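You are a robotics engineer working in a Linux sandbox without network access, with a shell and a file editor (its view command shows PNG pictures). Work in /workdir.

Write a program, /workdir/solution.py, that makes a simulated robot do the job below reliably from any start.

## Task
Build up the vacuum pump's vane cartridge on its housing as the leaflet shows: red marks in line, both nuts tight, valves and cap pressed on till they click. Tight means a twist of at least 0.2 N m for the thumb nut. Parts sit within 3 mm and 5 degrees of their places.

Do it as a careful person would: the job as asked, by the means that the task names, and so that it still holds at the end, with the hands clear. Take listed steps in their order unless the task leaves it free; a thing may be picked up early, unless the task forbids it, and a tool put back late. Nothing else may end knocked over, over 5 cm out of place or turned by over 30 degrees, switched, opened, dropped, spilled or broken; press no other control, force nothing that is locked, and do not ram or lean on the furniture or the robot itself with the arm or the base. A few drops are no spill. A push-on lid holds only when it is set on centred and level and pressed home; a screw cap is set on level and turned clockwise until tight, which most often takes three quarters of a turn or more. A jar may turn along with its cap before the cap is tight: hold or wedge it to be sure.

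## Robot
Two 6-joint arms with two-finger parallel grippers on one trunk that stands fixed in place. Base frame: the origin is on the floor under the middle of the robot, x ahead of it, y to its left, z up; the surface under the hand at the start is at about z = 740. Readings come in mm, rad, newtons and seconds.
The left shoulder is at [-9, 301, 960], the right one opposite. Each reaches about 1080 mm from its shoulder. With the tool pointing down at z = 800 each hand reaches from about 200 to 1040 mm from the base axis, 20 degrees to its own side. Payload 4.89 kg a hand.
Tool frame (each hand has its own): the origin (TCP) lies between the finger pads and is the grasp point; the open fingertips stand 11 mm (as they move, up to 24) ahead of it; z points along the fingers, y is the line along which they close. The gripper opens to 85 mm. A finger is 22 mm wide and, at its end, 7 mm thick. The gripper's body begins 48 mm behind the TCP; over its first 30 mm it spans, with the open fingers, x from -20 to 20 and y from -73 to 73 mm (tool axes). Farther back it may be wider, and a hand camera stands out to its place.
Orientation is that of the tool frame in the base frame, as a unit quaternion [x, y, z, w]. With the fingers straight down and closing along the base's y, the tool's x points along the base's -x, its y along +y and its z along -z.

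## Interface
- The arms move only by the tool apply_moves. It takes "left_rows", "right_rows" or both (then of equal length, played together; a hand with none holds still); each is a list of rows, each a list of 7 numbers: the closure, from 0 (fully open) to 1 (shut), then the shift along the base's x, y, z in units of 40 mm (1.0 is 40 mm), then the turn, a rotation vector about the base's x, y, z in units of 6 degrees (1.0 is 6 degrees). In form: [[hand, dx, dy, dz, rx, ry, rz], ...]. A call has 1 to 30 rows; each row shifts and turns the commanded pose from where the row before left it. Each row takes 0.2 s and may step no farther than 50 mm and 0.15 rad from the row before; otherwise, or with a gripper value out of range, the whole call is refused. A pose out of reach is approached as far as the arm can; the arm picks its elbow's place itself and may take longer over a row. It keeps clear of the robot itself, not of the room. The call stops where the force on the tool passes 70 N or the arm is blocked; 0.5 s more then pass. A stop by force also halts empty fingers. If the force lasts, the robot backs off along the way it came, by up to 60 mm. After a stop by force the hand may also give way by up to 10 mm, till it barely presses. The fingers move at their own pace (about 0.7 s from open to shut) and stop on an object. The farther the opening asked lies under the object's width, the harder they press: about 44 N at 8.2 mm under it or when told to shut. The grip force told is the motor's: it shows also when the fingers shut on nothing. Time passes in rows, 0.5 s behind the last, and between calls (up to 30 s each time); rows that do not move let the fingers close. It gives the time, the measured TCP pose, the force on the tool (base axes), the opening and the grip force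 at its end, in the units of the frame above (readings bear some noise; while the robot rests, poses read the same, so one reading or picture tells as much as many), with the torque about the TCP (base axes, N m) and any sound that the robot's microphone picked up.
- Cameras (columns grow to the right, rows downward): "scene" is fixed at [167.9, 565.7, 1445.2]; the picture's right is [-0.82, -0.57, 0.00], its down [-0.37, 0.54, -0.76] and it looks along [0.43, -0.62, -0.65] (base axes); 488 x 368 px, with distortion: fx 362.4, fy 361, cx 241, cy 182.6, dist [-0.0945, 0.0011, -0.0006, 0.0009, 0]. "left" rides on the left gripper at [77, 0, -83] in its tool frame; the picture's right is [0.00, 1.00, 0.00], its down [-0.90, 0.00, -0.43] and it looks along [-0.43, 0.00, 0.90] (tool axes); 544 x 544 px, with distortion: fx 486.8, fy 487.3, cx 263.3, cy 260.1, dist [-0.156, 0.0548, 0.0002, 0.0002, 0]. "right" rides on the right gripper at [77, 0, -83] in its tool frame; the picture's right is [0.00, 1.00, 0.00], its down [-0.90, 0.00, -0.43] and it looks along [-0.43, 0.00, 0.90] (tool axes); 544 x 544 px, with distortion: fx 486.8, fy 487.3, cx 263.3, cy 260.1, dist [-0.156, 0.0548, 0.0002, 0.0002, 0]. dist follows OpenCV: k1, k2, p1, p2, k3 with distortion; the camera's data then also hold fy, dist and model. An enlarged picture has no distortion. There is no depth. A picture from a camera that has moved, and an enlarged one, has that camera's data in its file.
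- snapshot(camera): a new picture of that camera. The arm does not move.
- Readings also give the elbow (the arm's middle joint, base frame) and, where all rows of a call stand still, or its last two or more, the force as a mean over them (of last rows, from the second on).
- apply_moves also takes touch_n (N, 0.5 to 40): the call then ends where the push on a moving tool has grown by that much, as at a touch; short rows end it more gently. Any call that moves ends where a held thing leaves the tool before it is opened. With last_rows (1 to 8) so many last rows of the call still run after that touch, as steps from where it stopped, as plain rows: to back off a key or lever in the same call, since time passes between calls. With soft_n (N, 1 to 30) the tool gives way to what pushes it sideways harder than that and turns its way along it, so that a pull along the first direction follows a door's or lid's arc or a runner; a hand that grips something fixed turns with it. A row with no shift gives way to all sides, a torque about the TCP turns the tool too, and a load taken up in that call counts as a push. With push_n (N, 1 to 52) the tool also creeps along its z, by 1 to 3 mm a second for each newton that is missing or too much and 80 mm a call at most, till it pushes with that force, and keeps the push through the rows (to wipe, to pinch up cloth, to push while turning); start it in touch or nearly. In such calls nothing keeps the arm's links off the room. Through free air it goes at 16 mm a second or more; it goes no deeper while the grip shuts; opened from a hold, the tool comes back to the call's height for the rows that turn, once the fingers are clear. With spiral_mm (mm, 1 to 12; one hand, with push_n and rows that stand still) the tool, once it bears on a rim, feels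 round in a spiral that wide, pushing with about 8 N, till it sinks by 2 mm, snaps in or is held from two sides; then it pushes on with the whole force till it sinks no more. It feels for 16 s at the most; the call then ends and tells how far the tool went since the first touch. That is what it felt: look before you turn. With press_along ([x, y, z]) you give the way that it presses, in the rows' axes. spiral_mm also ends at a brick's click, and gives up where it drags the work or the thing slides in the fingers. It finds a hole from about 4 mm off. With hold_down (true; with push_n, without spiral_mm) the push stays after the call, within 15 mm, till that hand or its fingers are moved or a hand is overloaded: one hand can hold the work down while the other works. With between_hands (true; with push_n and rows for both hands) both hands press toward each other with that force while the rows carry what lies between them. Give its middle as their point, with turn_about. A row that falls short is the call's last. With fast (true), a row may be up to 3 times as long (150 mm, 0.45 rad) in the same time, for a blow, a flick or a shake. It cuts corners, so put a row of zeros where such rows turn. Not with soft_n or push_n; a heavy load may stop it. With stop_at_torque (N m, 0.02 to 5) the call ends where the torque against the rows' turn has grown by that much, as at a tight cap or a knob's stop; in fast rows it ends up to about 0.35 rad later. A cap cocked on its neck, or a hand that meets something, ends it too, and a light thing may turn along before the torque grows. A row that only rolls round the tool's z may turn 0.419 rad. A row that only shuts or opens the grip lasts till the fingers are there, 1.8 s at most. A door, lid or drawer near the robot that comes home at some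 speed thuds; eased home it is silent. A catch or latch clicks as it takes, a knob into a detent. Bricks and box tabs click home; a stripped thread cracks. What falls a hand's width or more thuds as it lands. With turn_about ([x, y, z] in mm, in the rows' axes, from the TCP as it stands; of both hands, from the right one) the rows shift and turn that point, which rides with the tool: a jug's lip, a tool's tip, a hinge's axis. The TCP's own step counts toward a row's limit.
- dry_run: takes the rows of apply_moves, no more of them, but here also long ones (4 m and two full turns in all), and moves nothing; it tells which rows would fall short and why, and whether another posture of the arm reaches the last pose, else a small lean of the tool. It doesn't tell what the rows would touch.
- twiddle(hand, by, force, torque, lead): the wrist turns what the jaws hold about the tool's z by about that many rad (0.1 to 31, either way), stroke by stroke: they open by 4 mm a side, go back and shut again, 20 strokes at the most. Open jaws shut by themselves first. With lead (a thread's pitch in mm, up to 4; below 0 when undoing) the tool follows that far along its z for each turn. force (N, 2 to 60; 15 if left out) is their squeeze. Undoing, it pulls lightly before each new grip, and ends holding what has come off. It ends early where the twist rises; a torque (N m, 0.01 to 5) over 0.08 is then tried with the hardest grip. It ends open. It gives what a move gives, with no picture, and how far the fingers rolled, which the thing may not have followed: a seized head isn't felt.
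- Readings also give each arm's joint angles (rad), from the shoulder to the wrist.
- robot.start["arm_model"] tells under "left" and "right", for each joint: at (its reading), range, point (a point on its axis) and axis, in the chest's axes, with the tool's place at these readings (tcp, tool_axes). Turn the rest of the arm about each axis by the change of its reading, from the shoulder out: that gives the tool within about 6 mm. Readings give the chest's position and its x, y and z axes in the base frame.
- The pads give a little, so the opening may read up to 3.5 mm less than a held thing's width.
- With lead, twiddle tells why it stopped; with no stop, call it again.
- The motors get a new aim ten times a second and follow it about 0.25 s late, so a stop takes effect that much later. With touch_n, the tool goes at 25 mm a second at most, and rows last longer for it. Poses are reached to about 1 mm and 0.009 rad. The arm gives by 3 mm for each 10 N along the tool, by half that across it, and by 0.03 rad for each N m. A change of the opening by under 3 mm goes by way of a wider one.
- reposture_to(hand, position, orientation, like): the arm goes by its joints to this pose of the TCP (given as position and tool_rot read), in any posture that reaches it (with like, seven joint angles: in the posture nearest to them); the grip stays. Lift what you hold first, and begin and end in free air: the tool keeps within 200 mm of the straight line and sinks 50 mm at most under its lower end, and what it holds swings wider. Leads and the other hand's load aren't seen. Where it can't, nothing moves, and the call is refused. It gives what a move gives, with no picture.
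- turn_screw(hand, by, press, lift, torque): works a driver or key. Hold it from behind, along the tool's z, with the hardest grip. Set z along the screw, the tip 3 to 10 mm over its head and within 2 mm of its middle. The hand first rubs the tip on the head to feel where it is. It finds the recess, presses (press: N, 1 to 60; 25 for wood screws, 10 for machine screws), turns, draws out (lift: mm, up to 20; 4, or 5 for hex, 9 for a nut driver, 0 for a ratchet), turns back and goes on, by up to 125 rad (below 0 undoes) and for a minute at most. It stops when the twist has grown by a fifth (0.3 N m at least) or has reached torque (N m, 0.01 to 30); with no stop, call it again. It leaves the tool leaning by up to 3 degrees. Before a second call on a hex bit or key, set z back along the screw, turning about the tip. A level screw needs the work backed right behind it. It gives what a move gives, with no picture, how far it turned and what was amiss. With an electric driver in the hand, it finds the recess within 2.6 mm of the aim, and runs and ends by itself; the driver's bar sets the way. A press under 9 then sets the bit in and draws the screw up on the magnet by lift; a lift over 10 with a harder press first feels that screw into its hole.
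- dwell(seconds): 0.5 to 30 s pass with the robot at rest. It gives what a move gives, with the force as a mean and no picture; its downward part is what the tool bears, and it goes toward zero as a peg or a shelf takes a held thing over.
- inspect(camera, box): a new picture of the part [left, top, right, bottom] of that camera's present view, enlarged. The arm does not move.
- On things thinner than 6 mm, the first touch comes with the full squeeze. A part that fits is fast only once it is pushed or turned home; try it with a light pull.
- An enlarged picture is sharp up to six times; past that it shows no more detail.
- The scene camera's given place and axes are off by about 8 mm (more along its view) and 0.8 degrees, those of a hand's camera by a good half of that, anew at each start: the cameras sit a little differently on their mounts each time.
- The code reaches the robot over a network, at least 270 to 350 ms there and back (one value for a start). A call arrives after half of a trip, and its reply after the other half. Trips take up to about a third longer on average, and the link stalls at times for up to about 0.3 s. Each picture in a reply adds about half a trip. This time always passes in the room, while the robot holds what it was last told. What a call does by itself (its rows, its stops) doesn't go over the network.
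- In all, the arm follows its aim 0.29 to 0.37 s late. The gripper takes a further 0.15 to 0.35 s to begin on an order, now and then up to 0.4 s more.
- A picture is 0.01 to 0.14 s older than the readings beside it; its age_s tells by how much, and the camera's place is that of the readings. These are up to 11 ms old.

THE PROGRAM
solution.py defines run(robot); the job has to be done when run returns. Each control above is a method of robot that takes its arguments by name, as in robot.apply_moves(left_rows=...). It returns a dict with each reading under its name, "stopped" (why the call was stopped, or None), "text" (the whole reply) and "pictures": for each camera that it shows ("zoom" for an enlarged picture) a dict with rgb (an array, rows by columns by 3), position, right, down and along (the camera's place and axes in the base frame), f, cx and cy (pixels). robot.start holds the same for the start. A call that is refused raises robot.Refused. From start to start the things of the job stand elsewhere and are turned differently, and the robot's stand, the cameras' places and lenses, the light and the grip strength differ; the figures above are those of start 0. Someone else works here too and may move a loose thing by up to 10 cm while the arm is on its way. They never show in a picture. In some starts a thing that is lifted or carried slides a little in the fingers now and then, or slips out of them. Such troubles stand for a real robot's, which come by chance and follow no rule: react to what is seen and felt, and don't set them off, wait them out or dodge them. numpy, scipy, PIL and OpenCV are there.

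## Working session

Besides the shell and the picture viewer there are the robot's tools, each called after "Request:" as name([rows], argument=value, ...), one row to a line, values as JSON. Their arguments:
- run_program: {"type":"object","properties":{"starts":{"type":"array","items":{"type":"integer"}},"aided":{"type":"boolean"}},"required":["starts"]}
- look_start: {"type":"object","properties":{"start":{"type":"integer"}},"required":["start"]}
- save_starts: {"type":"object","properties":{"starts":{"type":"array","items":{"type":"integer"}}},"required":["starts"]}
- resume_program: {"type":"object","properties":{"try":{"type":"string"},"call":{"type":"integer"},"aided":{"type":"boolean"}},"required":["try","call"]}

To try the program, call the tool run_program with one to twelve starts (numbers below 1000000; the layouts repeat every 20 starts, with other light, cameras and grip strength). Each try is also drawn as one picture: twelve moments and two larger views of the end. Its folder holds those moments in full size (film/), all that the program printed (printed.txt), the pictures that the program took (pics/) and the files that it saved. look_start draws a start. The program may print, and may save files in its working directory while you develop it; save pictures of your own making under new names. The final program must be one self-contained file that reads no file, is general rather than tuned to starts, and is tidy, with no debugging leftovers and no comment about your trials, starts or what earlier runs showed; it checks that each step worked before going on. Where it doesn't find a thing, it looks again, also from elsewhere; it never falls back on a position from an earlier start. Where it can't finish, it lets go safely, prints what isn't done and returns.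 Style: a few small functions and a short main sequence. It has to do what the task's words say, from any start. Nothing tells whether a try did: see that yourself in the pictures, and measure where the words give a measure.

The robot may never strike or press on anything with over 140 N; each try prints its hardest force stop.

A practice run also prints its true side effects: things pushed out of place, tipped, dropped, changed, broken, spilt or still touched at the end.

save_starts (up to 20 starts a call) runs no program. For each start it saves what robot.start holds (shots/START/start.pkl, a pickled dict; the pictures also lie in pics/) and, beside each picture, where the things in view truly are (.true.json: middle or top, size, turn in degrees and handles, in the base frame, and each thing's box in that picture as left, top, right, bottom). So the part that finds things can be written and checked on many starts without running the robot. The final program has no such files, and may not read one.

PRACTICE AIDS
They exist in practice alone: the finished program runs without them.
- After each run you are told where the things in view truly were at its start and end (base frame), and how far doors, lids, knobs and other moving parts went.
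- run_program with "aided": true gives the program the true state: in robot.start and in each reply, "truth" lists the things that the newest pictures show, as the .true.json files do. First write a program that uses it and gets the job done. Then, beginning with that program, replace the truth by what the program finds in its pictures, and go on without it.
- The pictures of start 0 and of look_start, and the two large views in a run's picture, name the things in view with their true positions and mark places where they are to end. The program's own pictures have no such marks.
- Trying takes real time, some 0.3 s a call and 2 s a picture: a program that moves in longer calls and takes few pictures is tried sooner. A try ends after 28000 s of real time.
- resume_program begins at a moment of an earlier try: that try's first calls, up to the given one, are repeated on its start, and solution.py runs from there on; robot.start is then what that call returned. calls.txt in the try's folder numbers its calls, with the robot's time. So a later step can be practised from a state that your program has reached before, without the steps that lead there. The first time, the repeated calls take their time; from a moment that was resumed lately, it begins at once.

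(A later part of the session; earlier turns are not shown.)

```bash
cd /workdir && cat src/a_shapes.py src/b_vision.py
```

```text
"""Build up the vacuum pump's vane cartridge on its housing, in the order of the leaflet.

The hand cameras find the parts by colour and fit edge models to them.  Each part is picked
where the gripper has room, measured again in the fingers, set on under a force guard and then
looked at in its place.  Lengths are in mm, angles in degrees, poses are 4 x 4 matrices.
A part's frame has its origin in the middle of its underside, x along its long side.
"""
from contextlib import suppress
from dataclasses import dataclass, field, replace
from functools import cache, cached_property, partial
from itertools import product

import cv2
import numpy as np
from scipy.spatial.transform import Rotation

UP = np.array([0.0, 0.0, 1.0])


class Trouble(Exception):
    """Something went wrong in a way that calls for a fresh look and another try."""


class Missing(Exception):
    """A part cannot be found anywhere."""


# ---------------------------------------------------------------- poses

def pose(x=0.0, y=0.0, z=0.0, yaw=0.0, pitch=0.0, roll=0.0):
    matrix = np.eye(4)
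    matrix[:3, :3] = Rotation.from_euler("ZYX", [yaw, pitch, roll], degrees=True).as_matrix()
    matrix[:3, 3] = x, y, z
    return matrix


def inverse(matrix):
    return np.linalg.inv(matrix)


def apply(matrix, points):
    return np.asarray(points, float) @ matrix[:3, :3].T + matrix[:3, 3]


def nudged(matrix, shift, turn=(0.0, 0.0, 0.0)):
    """The pose shifted, and turned about its own origin, in the axes it is given in."""
    result = matrix.copy()
    result[:3, :3] = Rotation.from_rotvec(turn, degrees=True).as_matrix() @ matrix[:3, :3]
    result[:3, 3] += shift
    return result


def turn_between(start, end):
    return Rotation.from_matrix(end[:3, :3] @ start[:3, :3].T).as_rotvec(degrees=True)


def heading(matrix):
    """The turn about the vertical, read from the y axis, which stays level in all poses used."""
    return np.degrees(np.arctan2(-matrix[0, 1], matrix[1, 1]))


def leaning(matrix):
    """The angle between a pose's z axis and the vertical."""
    return np.degrees(np.arccos(min(1.0, abs(matrix[2, 2]))))


def wrap(angle, period=360.0):
    return (angle + period / 2) % period - period / 2


def apart(first, second):
    return np.linalg.norm(first[:2, 3] - second[:2, 3])


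# ---------------------------------------------------------------- shapes
# An edge sample is five vectors: its point, its tangent, the normals of the two faces that meet
# there, and a normal that makes it show as a crease (zero where it shows only as a silhouette).

def outline(a, b, r, count):
    """Points and outward normals round a rectangle of half sides a, b with corner radius r."""
    angles = np.radians(np.arange(0, 360, 2.0) + 1)
    normals = np.c_[np.cos(angles), np.sin(angles)]
    ring = np.sign(normals) * [a - r, b - r] + r * normals
    ring, normals = np.vstack([ring, ring[:1]]), np.vstack([normals, normals[:1]])
    run = np.r_[0, np.cumsum(np.linalg.norm(np.diff(ring, axis=0), axis=1))]
    stops = (np.arange(count) + 0.5) * run[-1] / count
    points, normals = (np.c_[np.interp(stops, run, v[:, 0]), np.interp(stops, run, v[:, 1]),
                             np.zeros(count)] for v in (ring, normals))
    return points, normals / np.linalg.norm(normals, axis=1, keepdims=True)


def samples(*vectors):
    return np.stack(np.broadcast_arrays(*vectors), axis=1).astype(float)


def rim(a, b, r, z, count, face=UP):
    points, normals = outline(a, b, r, count)
    return samples(points + z * UP, np.cross(UP, normals), face, normals, face)


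def mark(x, y, z, r, count=12, a=None, b=None, face=UP):
    """The edge of a round or oblong hole, seen only from the side that it opens to."""
    points, normals = outline(a or r, b or r, r, count)
    return samples(points + [x, y, z], np.cross(UP, normals), face, face, face)


def line(start, end, count, face=UP):
    start, end = np.array(start, float), np.array(end, float)
    points = start + np.outer((np.arange(count) + 0.5) / count, end - start)
    return samples(points, (end - start) / np.linalg.norm(end - start), face, face, face)


def sides(a, b, r, heights):
    """Upright lines that show where they form the silhouette."""
    facets = 4 if r < 1 else 36
    angles = np.arange(facets) * 2 * np.pi / facets
    left = np.c_[np.cos(angles), np.sin(angles), 0 * angles]
    right = np.roll(left, -1, axis=0)
    middle = (left + right) / np.linalg.norm(left + right, axis=1, keepdims=True)
    points = np.sign(middle) * [a - r, b - r, 0] + r * middle
    return np.vstack([samples(points + z * UP, UP, left, right, 0 * UP) for z in heights])


def prism(a, b, r, foot, top, count):
    return np.vstack([rim(a, b, r, top, count), rim(a, b, r, foot, count // 2, -UP),
                      sides(a, b, r, np.linspace(foot, top, 5)[1:-1])])


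def moved(edges, matrix):
    result = edges @ matrix[:3, :3].T
    result[:, 0] += matrix[:3, 3]
    return result


STUDS = [(-37.0, 0.0), (37.0, 0.0)]
DOWEL_HOLES = [(-26.0, -20.5), (26.0, -20.5)]
NIPPLES = [(-17.0, 19.0), (17.0, 19.0)]
STUD_TOP, SHAFT_TOP, HOUSING_HEIGHT, FLANGE_HEIGHT = 87.2, 57.0, 40.0, 12.0
SLOTS, SLEEVES = [(x, -18.0) for x in (-54, -18, 18, 54)], [(-36.0, 18.0), (36.0, 18.0)]
RACK_HEIGHT, SLOT_DEPTH, SLEEVE_TOP, SLEEVE_DEPTH = 16.0, 4.0, 38.0, 25.6


def plate_edges(top, *more):
    holes = [mark(x, y, top, 3.05) for x, y in DOWEL_HOLES] + [mark(x, y, top, 3.3) for x, y in STUDS]
    return np.vstack([rim(47.9, 28.9, 11, top, 72), rim(47.9, 28.9, 11, 0, 24, -UP), *holes, *more])


def rotor_edges(top):
    body = prism(17.7, 17.7, 17.7, 0, top, 56)
    slots = [line((7.5 * sx, 2.5 * sy, top), (17 * sx, 2.5 * sy, top), 7) for sx in (-1, 1) for sy in (-1, 1)]
    return np.vstack([body[abs(body[:, 0, 1]) > 3], mark(0, 0, top, 0.2, 20, 5.55, 4.0), *slots])


@dataclass(eq=False)
class Kind:
    """A part's shape as it rests, upright or fallen."""
    name: str
    colour: str
    size: tuple             # half length, half width, corner radius, height
    period: float           # the turn after which it looks the same; 0 for round parts
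    edges: np.ndarray
    bite: float = 6.0       # how far the fingertips reach down its sides
    neck: float = 0.0       # the height below which it is too narrow to grip
    righted: "Kind" = None  # what a fallen kind becomes by a quarter turn that lifts its x axis
    turn: np.ndarray = field(default_factory=pose)  # the upright part's pose in this frame

    @property
    def height(self):
        return self.size[3]

    @property
    def upright(self):
        return self.righted.upright if self.righted else self

    def above(self, z):
        """The same kind with only those edges that lie over a height."""
        return replace(self, edges=self.edges[self.edges[:, 0, 2] > z])


def round_kind(name, colour, r, height, foot, top, *more, **rest):
    return Kind(name, colour, (r, r, r, height), 0, np.vstack([prism(r, r, r, foot, top, 40), *more]), **rest)


def vane_kind(name, colour, height, bite):
    return Kind(name, colour, (6.25, 1.95, 0.5, height), 180, prism(6.25, 1.95, 0.5, 0.6, height - 1.2, 32), bite)


def lying(kind, period, yaw=0):
    """A kind on its side; with a yaw of 90, on its broad side."""
    deep, wide = kind.size[1::-1] if yaw else kind.size[:2]
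    turn = pose(-kind.height / 2, 0, deep, pitch=90) @ pose(yaw=yaw)
    return Kind(kind.name, kind.colour, (kind.height / 2, wide, 0.5, 2 * deep), period, moved(kind.edges, turn),
                deep + 5, righted=kind, turn=turn)


def upside_down(side, *marks):
    kind = side.righted
    turn = pose(z=kind.height, pitch=180)
    rims = kind.edges[np.hypot(*kind.edges[:, 0, :2].T) > kind.size[0] - 1]
    return Kind(kind.name, kind.colour, kind.size, 0, np.vstack([moved(rims, turn), *marks]),
                kind.height - 3, righted=side, turn=turn)


PLATE = (48.0, 29.0, 11.0)
SEAL = round_kind("shaft seal", "red", 11, 8, 0.25, 7.85, mark(0, 0, 7.4, 6.6, 24), bite=4.5)
TALL_ROTOR, SHORT_ROTOR = (Kind(name, "steel", (17.7, 17.7, 17.7, h), 180, rotor_edges(h), 12)
                           for name, h in (("tall rotor", 23.8), ("short rotor", 15.8)))
TALL_STATOR, SHORT_STATOR = (Kind(name, "steel", (*PLATE, h), 360, plate_edges(h, mark(0, 3.3, h, 22.1, 32)), bite)
                             for name, h, bite in (("tall stator", 24.0, 16), ("short stator", 16.0, 13)))
TALL_VANE, SHORT_VANE = vane_kind("tall vane", "brown", 23.6, 12), vane_kind("short vane", "black", 15.6, 8.5)
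MIDDLE_PLATE = Kind("middle plate", "steel", (*PLATE, 10.0), 360,
                    plate_edges(10, mark(0, 0, 10, 6.8, 16), mark(0, 22, 10, 2.75)), 8)
COVER = Kind("end cover", "steel", (*PLATE, 12.0), 360,
             plate_edges(12, mark(0, 0, 17, 8.6, 12), mark(0, 0, 17, 6.8, 12),
                         *[mark(x, y, 18.3, 3) for x, y in NIPPLES]), 10)
DOWEL = Kind("dowel pin", "steel", (2.5, 2.5, 2.5, 84.0), 0,
             np.vstack([sides(2.5, 2.5, 2.5, np.linspace(4, 80, 20)), rim(1.6, 1.6, 1.6, 84, 16),
                        rim(1.6, 1.6, 1.6, 0, 16, -UP)]), 9)
COLLAR = round_kind("spacer collar", "black", 8, 10, 0.6, 9.5, mark(0, 0, 10.1, 3.95, 16), bite=8)
NUT = round_kind("thumb nut", "brass", 12.45, 15, 5, 14.5, mark(0, 0, 15.2, 3.95, 16), bite=9, neck=5)
CAP = round_kind("bearing cap", "blue", 12.15, 12, 0.3, 11.2, bite=8)
VALVE = round_kind("exhaust valve", "green", 7, 12, 0.35, 11.3, bite=6)

FALLEN = {kind: [lying(kind, 180, 90), lying(kind, 180)] for kind in (TALL_VANE, SHORT_VANE)}
FALLEN |= {kind: [lying(kind, 180)] for kind in (SEAL, TALL_ROTOR, SHORT_ROTOR, DOWEL, COLLAR)}
FALLEN |= {kind: [side := lying(kind, 360), upside_down(side, *[mark(0, 0, kind.height, r, 20) for r in rings])]
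           for kind, rings in ((NUT, (3.9, 7)), (CAP, (9,)), (VALVE, (3.3,)))}

HOUSING = Kind("housing", "steel", (*PLATE, 0.0), 360,
               np.vstack([rim(48, 29, 11, 0, 96), mark(0, 0, 0, 11.65, 32),
                          *[mark(x, y, 0, 3.1, 16) for x, y in DOWEL_HOLES],
                          *[mark(x, y, STUD_TOP, 2.0) for x, y in STUDS],
                          *[moved(sides(2.85, 2.85, 2.85, np.linspace(5, 80, 12)), pose(x, y)) for x, y in STUDS]]))
RACK = Kind("rack", "steel", (75.0, 34.0, 0.5, RACK_HEIGHT), 360,
            np.vstack([rim(75, 34, 0.5, RACK_HEIGHT, 96), *[mark(x, y, SLEEVE_TOP, 6) for x, y in SLEEVES],
                       *[mark(x, y, RACK_HEIGHT, 0.2, 12, 7, 2.5) for x, y in SLOTS]]))


@dataclass(eq=False)
class Part:
    kind: Kind
    pose: np.ndarray
    score: float = 1.0
    sunk: float = 0.0  # how deep it stands in a hole or slot

    @property
    def size(self):
        return self.kind.size


@dataclass(eq=False)
class Solid:
    """Something to keep clear of: a rounded box that reaches down from its top without end."""
    pose: np.ndarray
    size: tuple


def post(frame, x, y, radius, height):
    return Solid(frame @ pose(x, y), (radius, radius, radius, height))


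def top_of(solid):
    return solid.pose[2, 3] + solid.size[3]


def distance_outside(size, points):
    """Signed distance in plan from a rounded rectangle."""
    a, b, r = size[:3]
    dx, dy = abs(points[..., 0]) - a + r, abs(points[..., 1]) - b + r
    return np.hypot(np.maximum(dx, 0), np.maximum(dy, 0)) + np.minimum(np.maximum(dx, dy), 0) - r


def distance_from(solid, points):
    local = apply(inverse(solid.pose), points)
    return np.maximum(distance_outside(solid.size, local), local[..., 2] - solid.size[3])


def surround(solid, margin, z, count=32):
    a, b, r, _ = solid.size
    return apply(solid.pose, outline(a + margin, b + margin, max(r + margin, 0.1), count)[0] + z * UP)


def overlap(first, second):
    """Whether either one's middle lies in the other."""
    return any(distance_outside(one.size, apply(inverse(one.pose), other.pose[:3, 3])) < 1.5
               for one, other in ((first, second), (second, first)))

# ---------------------------------------------------------------- pictures

class View:
    """One picture of a hand camera, without distortion, placed by that camera's calibration."""

    def __init__(self, picture, camera):
        self.camera, self.rgb = camera, picture["rgb"]
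        self.given_f, self.centre = picture["f"], np.array([picture["cx"], picture["cy"]])
        if "dist" in picture:
            lens = np.array([[picture["f"], 0, picture["cx"]], [0, picture["fy"], picture["cy"]], [0, 0, 1]])
            pinhole = lens.copy()
            pinhole[1, 1] = picture["f"]
            self.rgb = cv2.undistort(self.rgb, lens, np.array(picture["dist"], float), None, pinhole)
        self.given = np.eye(4)
        self.given[:3, :3] = Rotation.from_matrix(
            np.array([picture["right"], picture["down"], picture["along"]]).T).as_matrix()
        self.given[:3, 3] = picture["position"]
        self.smooth = cv2.GaussianBlur(np.sqrt(self.rgb.astype(np.float32) + 2), (0, 0), 0.8)

    @property
    def pose(self):
        return nudged(self.given, -self.camera.offset) @ self.camera.error

    @property
    def tool(self):
        return nudged(self.given, -self.camera.offset) @ inverse(MOUNT)

    @property
    def f(self):
        return self.given_f * self.camera.scale

    def project(self, points):
        local = apply(inverse(self.pose), points)
        return local[..., :2] / local[..., 2:] * self.f + self.centre

    def on_plane(self, pixels, z):
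        place = self.pose
        rays = np.c_[(pixels - self.centre) / self.f, np.ones(len(pixels))] @ place[:3, :3].T
        return place[:3, 3] + rays * (z - place[2, 3]) / rays[:, 2:]

    def pixels_per_mm(self, point):
        return self.f / apply(inverse(self.pose), point)[2]

    def lookup(self, image, pixels):
        pixels = np.atleast_2d(pixels).astype(np.float32)
        return cv2.remap(image, pixels[..., 0], pixels[..., 1], cv2.INTER_LINEAR).reshape(
            pixels.shape[:-1] + image.shape[2:])

    def share(self, mask, points):
        """The share of these points that falls on the mask."""
        return self.lookup(mask.astype(np.float32), self.project(points)[None]).mean()

    @cached_property
    def clear(self):
        """The pixels that neither the border nor the open fingers cover."""
        mask = np.zeros(self.rgb.shape[:2], np.uint8)
        mask[3:-3, 3:-3] = 1
        for side in (-1, 1):
            finger = [(x, side * y, z) for x in (-15, 15) for y in (38, 65) for z in (-35, 15)]
            corners = self.project(apply(self.tool, finger)).astype(np.int32)
            cv2.fillConvexPoly(mask, cv2.convexHull(corners), 0)
        return mask > 0

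    @cached_property
    def tones(self):
        """Warmth, greenness and lightness, as logarithms."""
        r, g, b = cv2.split(np.log(cv2.GaussianBlur(self.rgb.astype(np.float32), (0, 0), 0.7) + 6))
        return np.dstack([r - b, g - (r + b) / 2, (r + g + b) / 3])

    @cached_property
    def light(self):
        return self.tones[..., 2].copy()

    @cached_property
< truncated lines 362-374 >
...s.shape[1::-1])
        warm, green, light = cv2.split(tones - wood)
        masks = {"green": (green > 0.15) & (warm < -0.05) & (light < 0.25),
                 "brass": (green > 0.07) & ((warm > 0.15) | ((light > 0.25) & (warm > -0.2))),
                 "red": (green < -0.14) & (warm > -0.1), "brown": (green < -0.04) & (warm > 0.1),
                 "blue": (warm < -0.7) & (green < 0.1) & (light > -1.3),
                 "steel": (warm < -0.2) & (warm > -0.75) & (abs(green) < 0.16) & (light > -1.1),
                 "black": (light < -0.5) & (abs(green) < 0.14) & (warm < 0.2) & (warm > -0.75),
                 "wood": (abs(warm) < 0.18) & (abs(green) < 0.07) & (light > -0.55)}
        masks = {name: mask & self.clear for name, mask in masks.items()}
        wide = cv2.morphologyEx(masks["wood"].astype(np.uint8), cv2.MORPH_OPEN, np.ones((5, 5)))
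        _, labels, stats, _ = cv2.connectedComponentsWithStats(wide)
        masks["wood"] = (wide > 0) & (stats[labels, cv2.CC_STAT_AREA] > 3000)
        return masks

    @cached_property
    def edge_field(self):
        """The edges' direction as a doubled angle, of length near 1 on an edge."""
        dx, dy = (cv2.Sobel(self.smooth, cv2.CV_32F, i, 1 - i, scale=1 / 8) for i in (1, 0))
        tensor = np.dstack([(dx * dx - dy * dy).sum(2), (2 * dx * dy).sum(2), (dx * dx + dy * dy).sum(2)])
        return tensor[..., :2] / (tensor[..., 2:] + 0.08)


MOUNT = pose(77, 0, -83, pitch=-25.5) @ pose(yaw=90)


class Camera:
    """What is learnt about a hand camera: its true mount and focal length, and the wood's colour."""

    def __init__(self):
        self.error, self.scale, self.wood = np.eye(4), 1.0, None
        self.offset, self.offsets = np.zeros(3), []

    def view(self, picture, tool_position):
        view = View(picture, self)
        self.offsets.append((view.given @ inverse(MOUNT))[:3, 3] - tool_position)
        self.offset = np.median(self.offsets, axis=0)
        return view


# ---------------------------------------------------------------- fitting edge models

def showing(edges, eye):
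    """Which samples show from the eye, or from each of several eyes."""
    first, second, crease = (eye @ edges[:, k].T - (edges[:, 0] * edges[:, k]).sum(1) for k in (2, 3, 4))
    return (first * second < 0) | (crease > 0)


def measure(view, edges, reach):
    """Look across each showing sample for the picture's edge.

    Gives the points, how their pixels move across the edge as they move, the edges' distances
    in pixels and their weights."""
    place = view.pose
    edges = edges[showing(edges, place[:3, 3])]
    pixels = view.project(edges[:, 0])
    along = view.project(edges[:, 0] + 0.1 * edges[:, 1]) - pixels
    along /= np.linalg.norm(along, axis=1, keepdims=True)
    across = along[:, ::-1] * [-1, 1]
    steps = np.arange(-np.ceil(reach) - 1, np.ceil(reach) + 1.1, 0.5)
    profile = sum(view.lookup(view.smooth, (pixels + k * along)[:, None] + across[:, None] * steps[:, None])
                  for k in (-1.2, 0, 1.2)) / 3
    slope, steps = np.linalg.norm(profile[:, 2:] - profile[:, :-2], axis=2), steps[1:-1]
    peaks = (slope[:, 1:-1] >= slope[:, :-2]) & (slope[:, 1:-1] >= slope[:, 2:])
    best = (peaks * np.sqrt(slope[:, 1:-1]) * np.exp(-(steps[1:-1] / reach) ** 2)).argmax(1)
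    rows = np.arange(len(best))
    before, peak, after = (slope[rows, best + k] for k in range(3))
    gaps = steps[best + 1] + np.clip(0.25 * (before - after) / np.minimum(before - 2 * peak + after, -1e-6), -1, 1)
    inside = ((pixels > reach + 2) & (pixels < len(view.rgb) - reach - 3)).all(1)
    weights = np.clip((peak - 0.1) / 0.3, 0, 1) * peaks[rows, best] * inside
    depth = (edges[:, 0] - place[:3, 3]) @ place[:3, 2]
    gradient = np.c_[across * view.f, -(across * (pixels - view.centre)).sum(1)] @ place[:3, :3].T
    return edges[:, 0], gradient / depth[:, None], gaps, weights


def solve(jacobian, gaps, weights, sigmas, done, spread):
    """A robust least-squares step; sigmas say how far each value may go from its first guess."""
    free = np.flatnonzero(sigmas)
    jacobian, stiffness, step = jacobian[:, free], np.asarray(sigmas, float)[free] ** -2, np.zeros(len(sigmas))
    for k in (3, 2, 1.5, 1, 1, 1):
        weighted = jacobian.T * (weights / (1 + ((gaps - jacobian @ step[free]) / (k * spread)) ** 2) ** 2)
        step[free] = np.linalg.solve(weighted @ jacobian + np.diag(stiffness), weighted @ gaps - stiffness * done[free])
    return step


def motion_jacobian(points, gradient, frame):
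    """How the samples' pixels move with a shift along, and a turn about, the frame's axes."""
    return np.c_[gradient @ frame[:3, :3], np.radians(np.cross(points - frame[:3, 3], gradient)) @ frame[:3, :3]]


def fit(views, kind, guess, sigmas, reach, axes=np.eye(4), pivot=(0, 0, 0)):
    """Fit a part's pose to pictures; its score is the share of the model that lies on edges."""
    found, done, frame = guess, np.zeros(6), axes.copy()
    scale = views[0].pixels_per_mm(guess[:3, 3])
    near = max(1.0, 0.25 * scale)
    for pixels in np.geomspace(max(reach * scale, 2 * near), 2 * near, 5):
        frame[:3, 3] = apply(found, pivot)
        points, gradient, gaps, weights = map(
            np.concatenate, zip(*[measure(view, moved(kind.edges, found), pixels) for view in views]))
        step = solve(motion_jacobian(points, gradient, frame), gaps, weights, sigmas, done, 0.4 * pixels)
        done += step
        found = nudged(frame, frame[:3, :3] @ step[:3], frame[:3, :3] @ step[3:]) @ inverse(frame) @ found
    hits = [weights * np.exp(-(gaps / near) ** 2)
            for _, _, gaps, weights in (measure(view, moved(kind.edges, found), 2 * near) for view in views)]
    return Part(kind, found, np.concatenate(hits).mean())


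def scan(view, edges, spots, yaws, step):
    """Try a model at all spots and yaws; gives each spot's best score and yaw."""
    place, spots = view.pose, np.asarray(spots)
    field = cv2.GaussianBlur(view.edge_field, (0, 0), max(0.6, 0.4 * step * view.pixels_per_mm(spots.mean(0))))
    origins = apply(inverse(place), spots).astype(np.float32)[:, None]
    scores = []
    for yaw in yaws:
        turned = moved(edges, pose(yaw=yaw))
        shown = showing(turned, place[:3, 3] - spots)
        turned, shown = turned[shown.any(0)], shown[:, shown.any(0)]
        points, tangents = (np.float32(turned[:, k] @ place[:3, :3]) for k in (0, 1))
        local = origins + points
        flat = local[..., :2] / local[..., 2:]
        dx, dy = np.moveaxis(tangents[:, :2] - flat * tangents[:, 2:], 2, 0)
        seen = view.lookup(field, flat * np.float32(view.f) + np.float32(view.centre))
        match = (seen[..., 0] * (dy * dy - dx * dx) - seen[..., 1] * 2 * dx * dy) / (dx * dx + dy * dy + 1e-9)
        scores.append((match * shown).sum(1) / shown.sum(1))
    return np.max(scores, axis=0), np.asarray(yaws)[np.argmax(scores, axis=0)]


def guesses(view, kind, mask, z, limit):
    """The likeliest poses of a kind that stands at height z with its top on the mask."""
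    a, b, r, height = kind.size
    step = np.clip(b / 7, 0.8, 3.5)
    scale = view.pixels_per_mm(view.on_plane(view.centre[None], z)[0])
    window, stride = int(max(3, 2 * b * scale)), max(1, int(step * scale))
    rows, columns = np.nonzero(cv2.blur(np.float32(mask), (window, window))[::stride, ::stride] > 0.27)
    if not 0 < len(rows) < 30000:
        return []
    spots = view.on_plane(np.c_[columns, rows] * stride, z + height) - height * UP
    edges, yaws = kind.edges, np.arange(0, 180, 12.0 if a < 20 else 4.0)
    if r == b:
        edges, yaws = prism(a, b, r, 0, height, 28), [0.0]
    elif b > 20:
        edges, yaws = rim(a, b, r, height, 36), np.arange(0, 180, 6.0)
    scores, yaws = scan(view, edges, spots, yaws, step)
    found = []
    while len(found) < limit and scores.max() > 0.22:
        best = scores.argmax()
        found.append(pose(*spots[best], yaw=yaws[best]))
        scores[np.linalg.norm(spots - spots[best], axis=1) < max(b, 4)] = 0
    return found


def settle_guess(view, kind, guess):
    """Fit a kind that stands flat near a rough pose, trying each way round that it may stand."""
    starts = [guess]
    if kind.period == 360:
        starts.append(guess @ pose(yaw=180))
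    elif kind.period and kind.size[2] == kind.size[1]:
        centre = fit([view], kind, guess, (3, 3, 0, 0, 0, 0), 2).pose[:3, 3]
        starts = [pose(*centre, yaw=scan(view, kind.edges, [centre], np.arange(0, 180, 4.0), 1)[1][0])]
    sigmas = (3, 3, 0, 0, 0, 10 if kind.period else 0)
    reach = np.clip(kind.size[1] / 8, 1.2, 3)
    return max((fit([view], kind, start, sigmas, reach) for start in starts), key=lambda part: part.score)


def identify(view, family, guess):
    """Which of a family of look-alikes fits best where the first one was guessed."""
    top = view.project(apply(guess, family[0].height * UP))[None]
    starts = [view.on_plane(top, guess[2, 3] + kind.height)[0] - kind.height * UP for kind in family]
    return max((settle_guess(view, kind, pose(*start, yaw=heading(guess))) for kind, start in zip(family, starts)),
               key=lambda part: part.score)


def fringe(view, part, margin):
    """Pixels at a margin in mm round a part's silhouette, one for each direction."""
    pixels = view.project(np.vstack([surround(part, 0, z, 64) for z in (0, part.size[3])]))
    directions = outline(1, 1, 1, 24)[1][:, :2]
    reach = pixels @ directions.T
    scale = view.pixels_per_mm(part.pose[:3, 3])
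    weights = np.exp((reach - reach.max(0)) / (0.3 * scale))
    return ((weights / weights.sum(0)).T @ pixels + directions * margin * scale)[None]


def looks_right(view, part):
    """Whether a part is in full view, of its own colour and stands out from what is round it."""
    kind, colour = part.kind, view.colours[part.kind.colour]
    face = surround(part, -min(2.0, kind.size[1] * 0.6), kind.height - 0.5)
    if view.share(view.clear, surround(part, 0, kind.height)) < 0.85 or view.share(colour, face) < 0.5:
        return False
    if kind.colour == "steel":
        return True
    inside, outside = fringe(view, part, -1.2), fringe(view, part, 2.5)
    if view.lookup(np.float32(colour), inside).mean() < (0.75 if kind.period else 0.5):
        return False
    if kind.colour == "black":
        contrast = view.lookup(view.light, outside) - view.lookup(view.light, inside)
        return np.percentile(contrast, 15 if kind.period else 45) > 0.15
    return view.lookup(np.float32(colour), outside).mean() < 0.4


def silhouettes(view, solids, floor, grow):
    mask = np.zeros(view.rgb.shape[:2], np.uint8)
    for solid in solids:
        count = int(24 + solid.size[0])
        points = np.vstack([surround(solid, grow, z, count) for z in (0, solid.size[3] + grow)])
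        points[:, 2] = np.maximum(points[:, 2], floor)
        points = points[apply(inverse(view.pose), points)[:, 2] > 20]
        if len(points):
            cv2.fillConvexPoly(mask, cv2.convexHull(np.int32(view.project(points).round())), 1)
    return mask > 0


def detect(view, family, z, free, limit=5):
    """All parts of a family of look-alikes that stand at height z on the free pixels."""
    mask = view.colours[family[0].colour] & free
    found = [identify(view, family, guess) for guess in guesses(view, family[0], mask, z, limit)]
    return strongest([part for part in found if part.score > 0.42 and looks_right(view, part)])


def strongest(parts):
    kept = []
    for part in sorted(parts, key=lambda part: -part.score):
        if not any(overlap(part, other) for other in kept):
            kept.append(part)
    return kept


def refind(view, kind, guess, radius, turn=0.0):
    """Find a part again that stands within some way of a guess."""
    step = np.clip(kind.size[1] / 12, 0.7, 1.5)
    span = np.arange(-radius, radius + step, step)
    spots = guess[:3, 3] + np.array([(x, y, 0) for x in span for y in span])
    scores, yaws = scan(view, kind.edges, spots, heading(guess) + np.arange(-turn, turn + 1, 2.0), step)
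    start = pose(*spots[scores.argmax()], yaw=yaws[scores.argmax()])
    return fit([view], kind, start, (3, 3, 0, 0, 0, 5 if kind.period else 0), 1.5 * step)


def find_over(view, kind, seat, height):
    """Find a part by its top, at its seat or up to some height over it."""
    top = kind.above(kind.height - (9 if kind is DOWEL else 3))
    spots = seat[:3, 3] + np.outer(np.arange(-1, height, 0.5), UP)
    scores, _ = scan(view, top.edges, spots, [heading(seat)], 1)
    starts = [seat, pose(*spots[scores.argmax()], heading(seat))]
    found = [fit([view], top, start, (0.6, 0.6, 2, 0, 0, 2 if kind.period else 0), 1.3) for start in starts]
    return found[1] if found[1].score > found[0].score + 0.1 else found[0]


def housings(view, bench):
    """What may be the housing: a steel plate of its pattern on a dark flange."""
    found = []
    dark = view.colours["black"] | view.colours["blue"]
    wide = cv2.morphologyEx(np.uint8(dark), cv2.MORPH_OPEN, np.ones((5, 5)))
    near = cv2.distanceTransform(1 - wide, cv2.DIST_L2, 3) < 40
    for guess in guesses(view, HOUSING, view.colours["steel"] & near, bench + HOUSING_HEIGHT, 4):
        part = max((fit([view], HOUSING, guess @ pose(yaw=yaw), (4, 4, 8, 0, 0, 10), 4) for yaw in (0, 180)),
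                   key=lambda part: part.score)
        part.score *= view.share(dark, surround(part, 10, FLANGE_HEIGHT - HOUSING_HEIGHT)) ** 0.5
        found.append(part)
    return found


def calibrate(views, housing):
    """Fit one camera's mount and focal length, and the housing's pose, to views of the housing."""
    camera, done = views[0].camera, np.zeros(11)
    camera.error, camera.scale = np.eye(4), 1.0
    sigmas = np.array([8, 8, 8, 0.8, 0.8, 0.8, 0.6, 30, 30, 30, 10])
    seen = [fit([view], HOUSING, refind(view, HOUSING, housing, 18, 2).pose, (5, 5, 8, 1, 1, 2), 3).pose
            for view in views]
    for reach in (12, 8, 5, 4, 3, 3):
        blocks = []
        for view, own in zip(views, seen):
            points, gradient, gaps, weights = measure(view, moved(HOUSING.edges, own), reach)
            gaps += (gradient * (points - apply(housing @ inverse(own), points))).sum(1)
            depth = apply(inverse(view.pose), points)[:, 2]
            zoom = -0.01 * depth * (gradient @ view.pose[:3, 2])
            body = motion_jacobian(points, gradient, pose(*housing[:3, 3]))[:, [0, 1, 2, 5]]
            blocks.append((np.c_[-motion_jacobian(points, gradient, view.pose), zoom, body], gaps, weights))
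        jacobian, gaps, weights = map(np.concatenate, zip(*blocks))
        step = solve(jacobian, gaps, weights * 0.2, sigmas, done, 0.35 * reach)
        done += step
        camera.error = camera.error @ nudged(np.eye(4), step[:3], step[3:6])
        camera.scale *= 1 + step[6] / 100
        housing = nudged(housing, step[7:10], step[10] * UP)
        seen = [housing] * len(views)
    return fit(views, HOUSING, housing, np.zeros(6), 0)
```

```bash
cd /workdir && sed -n 70,92p src/b_vision.py; cat src/c_bench.py src/d_arm.py
```

```text
    @cached_property
    def light(self):
        return self.tones[..., 2].copy()

    @cached_property
    def colours(self):
        """Masks of the parts' colours, judged against the bench's wood round about."""
        tones = self.tones
        if self.camera.wood is None:
            seen = tones[self.clear]
            self.camera.wood = np.median(seen[seen[:, 0] > np.percentile(seen[:, 0], 40)], axis=0)
        alike = (abs(tones[..., :2] - self.camera.wood[:2]) < [0.15, 0.05]).all(axis=2) & self.clear
        wood = mean = np.median(tones[alike], axis=0) if alike.sum() > 2000 else self.camera.wood
        for limit, spread in ((0.22, 8), (0.15, 3)):
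            weight = (abs(tones - wood) < [limit, 0.07, 3 * limit]).all(axis=2, keepdims=True) * np.float32(1)
            sums = cv2.resize(np.dstack([tones * weight, weight]), (68, 68), interpolation=cv2.INTER_AREA)
            sums = cv2.GaussianBlur(sums, (0, 0), spread) + np.float32(1e-3 * np.r_[mean, 1])
            wood = cv2.resize(sums[..., :3] / sums[..., 3:], tones.shape[1::-1])
        warm, green, light = cv2.split(tones - wood)
        masks = {"green": (green > 0.15) & (warm < -0.05) & (light < 0.25),
                 "brass": (green > 0.07) & ((warm > 0.15) | ((light > 0.25) & (warm > -0.2))),
                 "red": (green < -0.14) & (warm > -0.1), "brown": (green < -0.04) & (warm > 0.1),


# ---------------------------------------------------------------- the bench

FAMILIES = [[SHORT_STATOR, TALL_STATOR, MIDDLE_PLATE, COVER], [TALL_ROTOR, SHORT_ROTOR],
            [NUT], [CAP], [SEAL], [VALVE], [TALL_VANE], [COLLAR], [SHORT_VANE]]
LEAFLET_HALF_WIDTH, LEAFLET_LENGTH, LEAFLET_LEAN = 209.0, 320.0, 60.0


def wood_at(views, points):
    """Which points of the bench any picture shows as bare wood."""
    return np.any([(view.lookup(np.float32(view.colours["wood"]), view.project(points)) > 0.5)
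                   & (apply(inverse(view.pose), points)[..., 2] > 50) for view in views], axis=0)


def find_leaflet(views, floor):
    """The leaflet's foot: the edge of the wide gap in the wood behind the housing."""
    cells = np.dstack([*np.mgrid[-600:600:2.0, 0:400:2.0], np.zeros((600, 200))])
    wood = wood_at(views, apply(floor, cells))
    feet = np.mgrid[-220:220:3.0, 70:220:2.0].reshape(2, -1).T

    def bare(yaw, margin):
        half = LEAFLET_HALF_WIDTH + margin
        border = [(x, -margin, 0) for x in np.linspace(-200, 200, 40)]
        border += [(side * half, y, 0) for side in (-1, 1) for y in range(10, 130, 10)]
        index = np.int32((feet[:, None] + apply(pose(yaw=yaw), border)[:, :2] + [600, 0]) / 2)
        return wood[index[..., 0], index[..., 1].clip(0, 199)].mean(1)

    yaws = np.arange(-15, 15.1, 1.0)
    scores = np.array([bare(yaw, 2) + bare(yaw, 7) - bare(yaw, -2) - bare(yaw, -7) for yaw in yaws])
    turn, foot = np.unravel_index(scores.argmax(), scores.shape)
    paper = floor @ pose(*feet[foot], yaw=yaws[turn], roll=LEAFLET_LEAN)
    return Solid(paper @ pose(0, LEAFLET_LENGTH / 2, -200), (LEAFLET_HALF_WIDTH, LEAFLET_LENGTH / 2, 0.5, 200))


def find_walls(views, z):
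    """The walls stand where the wood ends, ahead of the robot and to its right."""
    cells = np.dstack([*np.mgrid[200:1400:4.0, -900:600:4.0], np.full((300, 375), z)])
    wood = wood_at(views, cells)
    back, right = cells[wood.sum(1) > 25, 0, 0].max(), cells[0, wood.sum(0) > 25, 1].min()
    return [Solid(pose(back + 100, 0, z), (100, 2000, 1, 2000)), Solid(pose(0, right - 100, z), (2000, 100, 1, 2000))]


class Bench:
    """What is known of the bench: its fixtures, the loose parts, other things and what is built."""

    def __init__(self, housing, views):
        self.housing, self.z = housing, housing[2, 3] - HOUSING_HEIGHT
        self.floor = housing @ pose(z=-HOUSING_HEIGHT)
        self.flange = Solid(self.floor, (64, 44, 3, FLANGE_HEIGHT))
        self.leaflet, self.walls = find_leaflet(views, self.floor), find_walls(views, self.z)
        racks = [rack for view in views for rack in detect(view, [RACK], self.z, self.open_pixels(view, [self.leaflet]))]
        if not racks:
            raise Trouble("the rack is not in sight")
        self.rack = strongest(racks)[0]
        self.built = [Solid(self.floor, (*PLATE, HOUSING_HEIGHT))]
        self.rotor = np.eye(4)  # how the top rotor sits in the housing's frame
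        self.parts, self.clutter = self.pins(), []
        self.upset = set()      # the kinds that may have fallen over
        self.doubts, self.bumps = [], []  # sightings that did not hold, and what the fingers have met

    def pins(self):
        return [Part(DOWEL, self.rack.pose @ pose(x, y, SLEEVE_TOP - SLEEVE_DEPTH), 1.0, SLEEVE_DEPTH) for x, y in SLEEVES]

    def parts_of(self, kind):
        return [part for part in self.parts if part.kind.upright is kind]

    def top(self):
        """The topmost plate of the stack."""
        return [solid for solid in self.built if solid.size[:3] == PLATE][-1]

    def add(self, part):
        self.built.append(part)
        if part.kind is COVER:
            self.built += [post(part.pose, 0, 0, 8.6, 17), *[post(part.pose, x, y, 3, 18.3) for x, y in NIPPLES]]

    def fixtures(self):
        """All that stands fast but the flange and the walls."""
        floor, rack = self.floor, self.rack.pose
        return [self.leaflet, self.rack, Solid(rack, (97, 11, 1, 6)), *[post(rack, x, y, 7, SLEEVE_TOP) for x, y in SLEEVES],
                Solid(self.housing, (5.1, 3.5, 1, SHAFT_TOP)), *[post(self.housing, x, y, 3, STUD_TOP) for x, y in STUDS],
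                *[post(floor, x, y, 5.5, FLANGE_HEIGHT + 5) for x in (-56, 56) for y in (-36, 36)], *self.built]

    def obstacles(self, but=None):
        loose = [thing for thing in self.parts + self.clutter if but is None or not overlap(thing, but)]
        return [*self.fixtures(), self.flange, *self.walls, *loose, *self.bumps]

    def free_spots(self, kind, but=None):
        """The most open spot in front of the housing on each side, in the housing's frame."""
        solids, best = self.obstacles(but), []
        for side in (1, -1):
            spots = np.array([(side * x, y, 0) for x in range(0, 250, 15) for y in range(-300, -90, 15)], float)
            room = np.min([distance_outside(solid.size, apply(inverse(solid.pose) @ self.floor, spots))
                           for solid in solids], axis=0) - kind.size[0]
            worths = np.minimum(room, 70) - 0.03 * np.linalg.norm(spots, axis=1)
            best.append((worths.max(), *spots[worths.argmax(), :2]))
        return [(x, y) for _, x, y in sorted(best, reverse=True)]

    def open_pixels(self, view, solids):
        """The pixels near bare wood that these solids do not cover."""
        reach = 45 * view.pixels_per_mm(view.on_plane(view.centre[None], self.z)[0])
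        near = cv2.distanceTransform(np.uint8(~view.colours["wood"]), cv2.DIST_L2, 3) < reach
        return near & view.clear & ~silhouettes(view, solids + self.walls, self.z, 2)

    def in_view(self, view, thing):
        return (apply(inverse(view.pose), thing.pose[:3, 3])[2] > 50
                and view.share(view.clear, surround(thing, 0, min(thing.size[3], 24))) > 0.9)

    def keep(self, found):
        """Put parts on the map, but for those that a close look has twice failed to show."""
        found = [part for part in found
                 if sum(doubt.kind is part.kind and overlap(doubt, part) for doubt in self.doubts) < 2]
        self.parts = strongest(found + [part for part in self.parts if part.score > 0.25])

    def observe(self, view, wanted):
        """Bring the loose things up to date with one picture."""
        perched = [part for part in self.parts if part.pose[2, 3] > self.z + 5]
        free = self.open_pixels(view, [*self.fixtures(), self.flange, *perched])
        found = []
        for family in FAMILIES:
            kinds = [kind for kind in family if kind in wanted]
            new = detect(view, kinds, self.z, free) if kinds else []
            for kind in self.upset.intersection(kinds):
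                new += [part for fallen in FALLEN.get(kind, []) for part in detect(view, [fallen], self.z, free)]
            if family[0].colour != "black":
                free &= ~silhouettes(view, new, self.z, 1.5)
            found += [part for part in new if not any(overlap(part, solid) for solid in (self.flange, self.rack))]
        for part in self.parts:
            if part not in perched and self.in_view(view, part):
                part.score *= 0.85 * (view.share(view.colours["wood"], surround(part, -1, part.size[3])) < 0.5)
        self.keep(found + self.racked_vanes(view) * (TALL_VANE in wanted))
        self.note_clutter(view, free)

    def racked_vanes(self, view):
        slots = [Part(TALL_VANE, self.rack.pose @ pose(x, y, RACK_HEIGHT - SLOT_DEPTH), 0.9, SLOT_DEPTH) for x, y in SLOTS]
        return [vane for vane in slots if self.in_view(view, vane)
                and view.share(view.colours["brown"], np.vstack([surround(vane, -1.5, z) for z in (12, 21)])) > 0.5]

    def note_clutter(self, view, free):
        """Keep as an obstacle whatever else lies on the wood."""
        scale = view.pixels_per_mm(view.on_plane(view.centre[None], self.z)[0])
        rest = free & ~view.colours["wood"] & ~silhouettes(view, [*self.fixtures(), self.flange, *self.parts], self.z, 5)
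        rest = cv2.morphologyEx(np.uint8(rest), cv2.MORPH_OPEN, np.ones((int(3 * scale) + 1,) * 2))
        self.clutter = [thing for thing in self.clutter if not self.in_view(view, thing)]
        for contour in cv2.findContours(rest, cv2.RETR_EXTERNAL, cv2.CHAIN_APPROX_SIMPLE)[0]:
            (x, y), (length, width), yaw = cv2.minAreaRect(np.float32(view.on_plane(contour[:, 0], self.z)[:, :2]))
            thing = Solid(pose(x, y, self.z, yaw), (length / 2, width / 2, 1, min(60, 1.5 * min(length, width))))
            if max(length, width) < 120 and view.share(view.colours["wood"], surround(thing, 4, 0)) > 0.6:
                self.clutter.append(thing)

    def search_tops(self, view, kinds):
        """Look for small parts that rest on the flange, the rack or the stack."""
        for support in (self.flange, self.rack, self.top()):
            z = top_of(support)
            layer = Solid(raised(support.pose, support.size[3]), (*support.size[:3], 6))
            free = view.clear & silhouettes(view, [layer], z, 6) & ~silhouettes(view, standing_out(self.fixtures(), z), z, 0)
            for kind in kinds:
                if kind.size[1] < 20:
                    self.keep([part for part in detect(view, [kind], z, free, 12) if overlap(part, support)])

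    def watch_rotor(self, view, housing):
        """Note how the top rotor sits, as long as it is in sight."""
        rotors = [part for part in self.built if isinstance(part, Part) and part.kind in (TALL_ROTOR, SHORT_ROTOR)]
        if rotors and top_of(rotors[-1]) > top_of(self.top()) - 2:
            seat = housing @ inverse(self.housing) @ rotors[-1].pose
            seen = fit([view], rotors[-1].kind.above(12), seat, (0.4, 0.4, 0, 0, 0, 4), 1.5)
            self.rotor = inverse(seat) @ seen.pose if seen.score > 0.4 else np.eye(4)


# ---------------------------------------------------------------- the arms

DOWN = pose(pitch=180)
FULL_OPENING = 85.3
WRIST_BACK, WRIST_INSET, WRIST_LINK, FOREARM_OFFSET, ARM_REACH = 242.0, 134.0, 100.0, 127.0, 822.0
STILL = [0.0] * 6


def tip_ahead(opening):
    """How far the fingertips stand ahead of the TCP; they swing on links as they close."""
    return np.sqrt(57.5 ** 2 - (37 - (FULL_OPENING - opening) / 2) ** 2) - 33.3


def raised(matrix, height):
    return nudged(matrix, height * UP)


def aimed(point, distance, yaw, pitch=0.0, aside=0.0):
    """The tool pose from which the camera looks at a point."""
    return pose(*point, yaw, pitch) @ DOWN @ pose(pitch=-25.5) @ pose(0, aside, -distance, yaw=90) @ inverse(MOUNT)


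class Arm:
    def __init__(self, robot, side):
        self.robot, self.side, self.camera = robot, side, Camera()
        self.lens = robot.start["pictures"][side]
        self.outward = 1 if side == "left" else -1
        self.base = np.add(robot.start["arm_model"][side]["point"][0], robot.start["chest position"])
        self.rest = pose(450, 370 * self.outward, 1080) @ DOWN
        self.opening, self.clicks = FULL_OPENING, 0
        self.housing = None  # the housing's pose as this arm's camera sees it
        self.held = None     # the grip on the part in the fingers
        self.note(robot.start)

    def note(self, reply):
        self.tool = pose(*reply[self.side + "_position"])
        self.tool[:3, :3] = Rotation.from_quat(reply[self.side + "_tool_rot"]).as_matrix()
        self.width = reply[self.side + "_width"]
        self.clicks += any(sound in reply["text"] for sound in ("snap", "click"))
        return reply

    # ---- what the arm can do

    def wrist(self, tool):
        """The wrist's centre, the way its link points, and the way across the arm's plane."""
        centre = apply(tool, -WRIST_BACK * UP)
        x, y, _ = centre - self.base
        angle = np.arctan2(y, x) + self.outward * np.arcsin(min(1, WRIST_INSET / np.hypot(x, y)))
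        across = np.array([-np.sin(angle), np.cos(angle), 0])
        link = np.cross(tool[:3, 2], across)
        return centre, link / np.linalg.norm(link), across

    def twist(self, tool):
        """How far the last joint is turned from its middle."""
        x, y, _ = self.wrist(tool)[1] @ tool[:3, :3]
        return np.degrees(np.arctan2(-y, -x))

    def joints(self, tool):
        """The middles of the three housings at the end of the forearm."""
        centre, link, across = self.wrist(tool)
        inner = centre - WRIST_LINK * link
        return np.array([centre, inner, inner + self.outward * FOREARM_OFFSET * across])

    def reaches(self, tool):
        span = np.sqrt(np.sum((self.joints(tool)[1] - self.base) ** 2) - WRIST_INSET ** 2)
        return 140 < span < ARM_REACH and abs(self.twist(tool)) < 160

    # ---- moving

    def rows(self, start, end, pace):
        """Rows along a straight line, turning the way round that the wrist can go."""
        turn = self.twist(end) - self.twist(start)
        turn += wrap(heading(end) - heading(start) - turn)
        lean = turn_between(start, pose(yaw=-turn) @ end)
        shift = end[:3, 3] - start[:3, 3]
        count = int(max(np.linalg.norm(shift) / pace, np.hypot(turn, np.linalg.norm(lean)) / 8.2)) + 1
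        poses = [pose(yaw=turn * k / count) @ nudged(start, 0, lean * k / count) for k in range(count + 1)]
        return [[*shift / count / 40, *turn_between(a, b) / 6] for a, b in zip(poses, poses[1:])]

    def play(self, rows, **options):
        """Run rows; only a guarded move may be stopped, and nothing held may get lost."""
        rows = [[float(v) for v in (1 - self.opening / FULL_OPENING, *row)] for row in rows]
        for first in range(0, len(rows), 30):
            reply = self.note(self.robot.apply_moves(**{self.side + "_rows": rows[first:first + 30]}, **options))
            if self.held and not self.held.fits(self.width):
                name, self.held = self.held.kind.name, None
                raise Trouble(f"the {name} has left the fingers")
            if reply["stopped"] and not options:
                raise Trouble(f"the {self.side} arm {reply['stopped']}")
            if reply["stopped"]:
                break
        return reply

    def move(self, *poses, pace=45.0, **options):
        """Go through poses, with a pause at each corner so that it is not cut."""
        rows, start = [], self.tool
        for end in poses:
            if end is poses[-1] or not np.allclose(start, end, rtol=0, atol=[0.02, 0.02, 0.02, 3]):
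                rows += self.rows(start, end, pace) + [STILL] * (not options)
                start = end
        return self.play(rows, **options)

    def settle(self, tool, point, tolerance):
        """Correct the pose till a point of the tool's frame stands at its place."""
        for _ in range(4):
            error = apply(tool, point) - apply(self.tool, point)
            askew = np.linalg.norm(turn_between(self.tool, tool)) > 0.55
            if np.linalg.norm(error * [1, 1, 0.5]) < tolerance and not askew:
                break
            self.play(self.rows(self.tool, tool if askew else nudged(self.tool, error), 45))

    def lower(self, z, touch):
        """Go straight down till the TCP is at a height or the push has grown by touch newtons."""
        return self.move(raised(self.tool, min(z - self.tool[2, 3], -1.0)), pace=3, touch_n=touch)

    def wiggle(self, centre, radius, twist):
        """Push down lightly while going to and fro across a spot, each time in a new direction."""
        share = np.linspace(0, 1, 29)
        way = radius * np.sin(7 * np.pi * share) * np.exp(1j * np.pi * share)
        path = np.c_[centre[0] + way.real, centre[1] + way.imag, twist * np.sin(4 * np.pi * share)]
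        steps = np.diff(path, axis=0, prepend=[[*self.tool[:2, 3], 0]])
        return self.play([[x / 40, y / 40, 0, 0, 0, yaw / 6] for x, y, yaw in steps], push_n=5, press_along=[0, 0, -1])

    def set_fingers(self, opening):
        self.held, self.opening = None, float(np.clip(opening, 0, FULL_OPENING))
        self.play([STILL])

    # ---- looking

    def snapshot(self):
        return self.camera.view(self.robot.snapshot(camera=self.side)["pictures"][self.side], self.tool[:3, 3])

    def close_up(self, point, radius):
        """An enlarged picture of what lies within a radius of a point."""
        lens, local = self.lens, apply(inverse(self.tool @ MOUNT @ self.camera.error), point)
        flat = local[:2] / local[2]
        half = np.clip(lens["f"] * radius / local[2], 46, 270)
        middle = flat * (1 + lens["dist"][0] * flat @ flat) * lens["f"] + [lens["cx"], lens["cy"]]
        middle = np.clip(middle, half, len(lens["rgb"]) - half)
        reply = self.robot.inspect(camera=self.side, box=[float(v) for v in (*middle - half, *middle + half)])
        return self.camera.view(reply["pictures"]["zoom"], self.tool[:3, 3])
```

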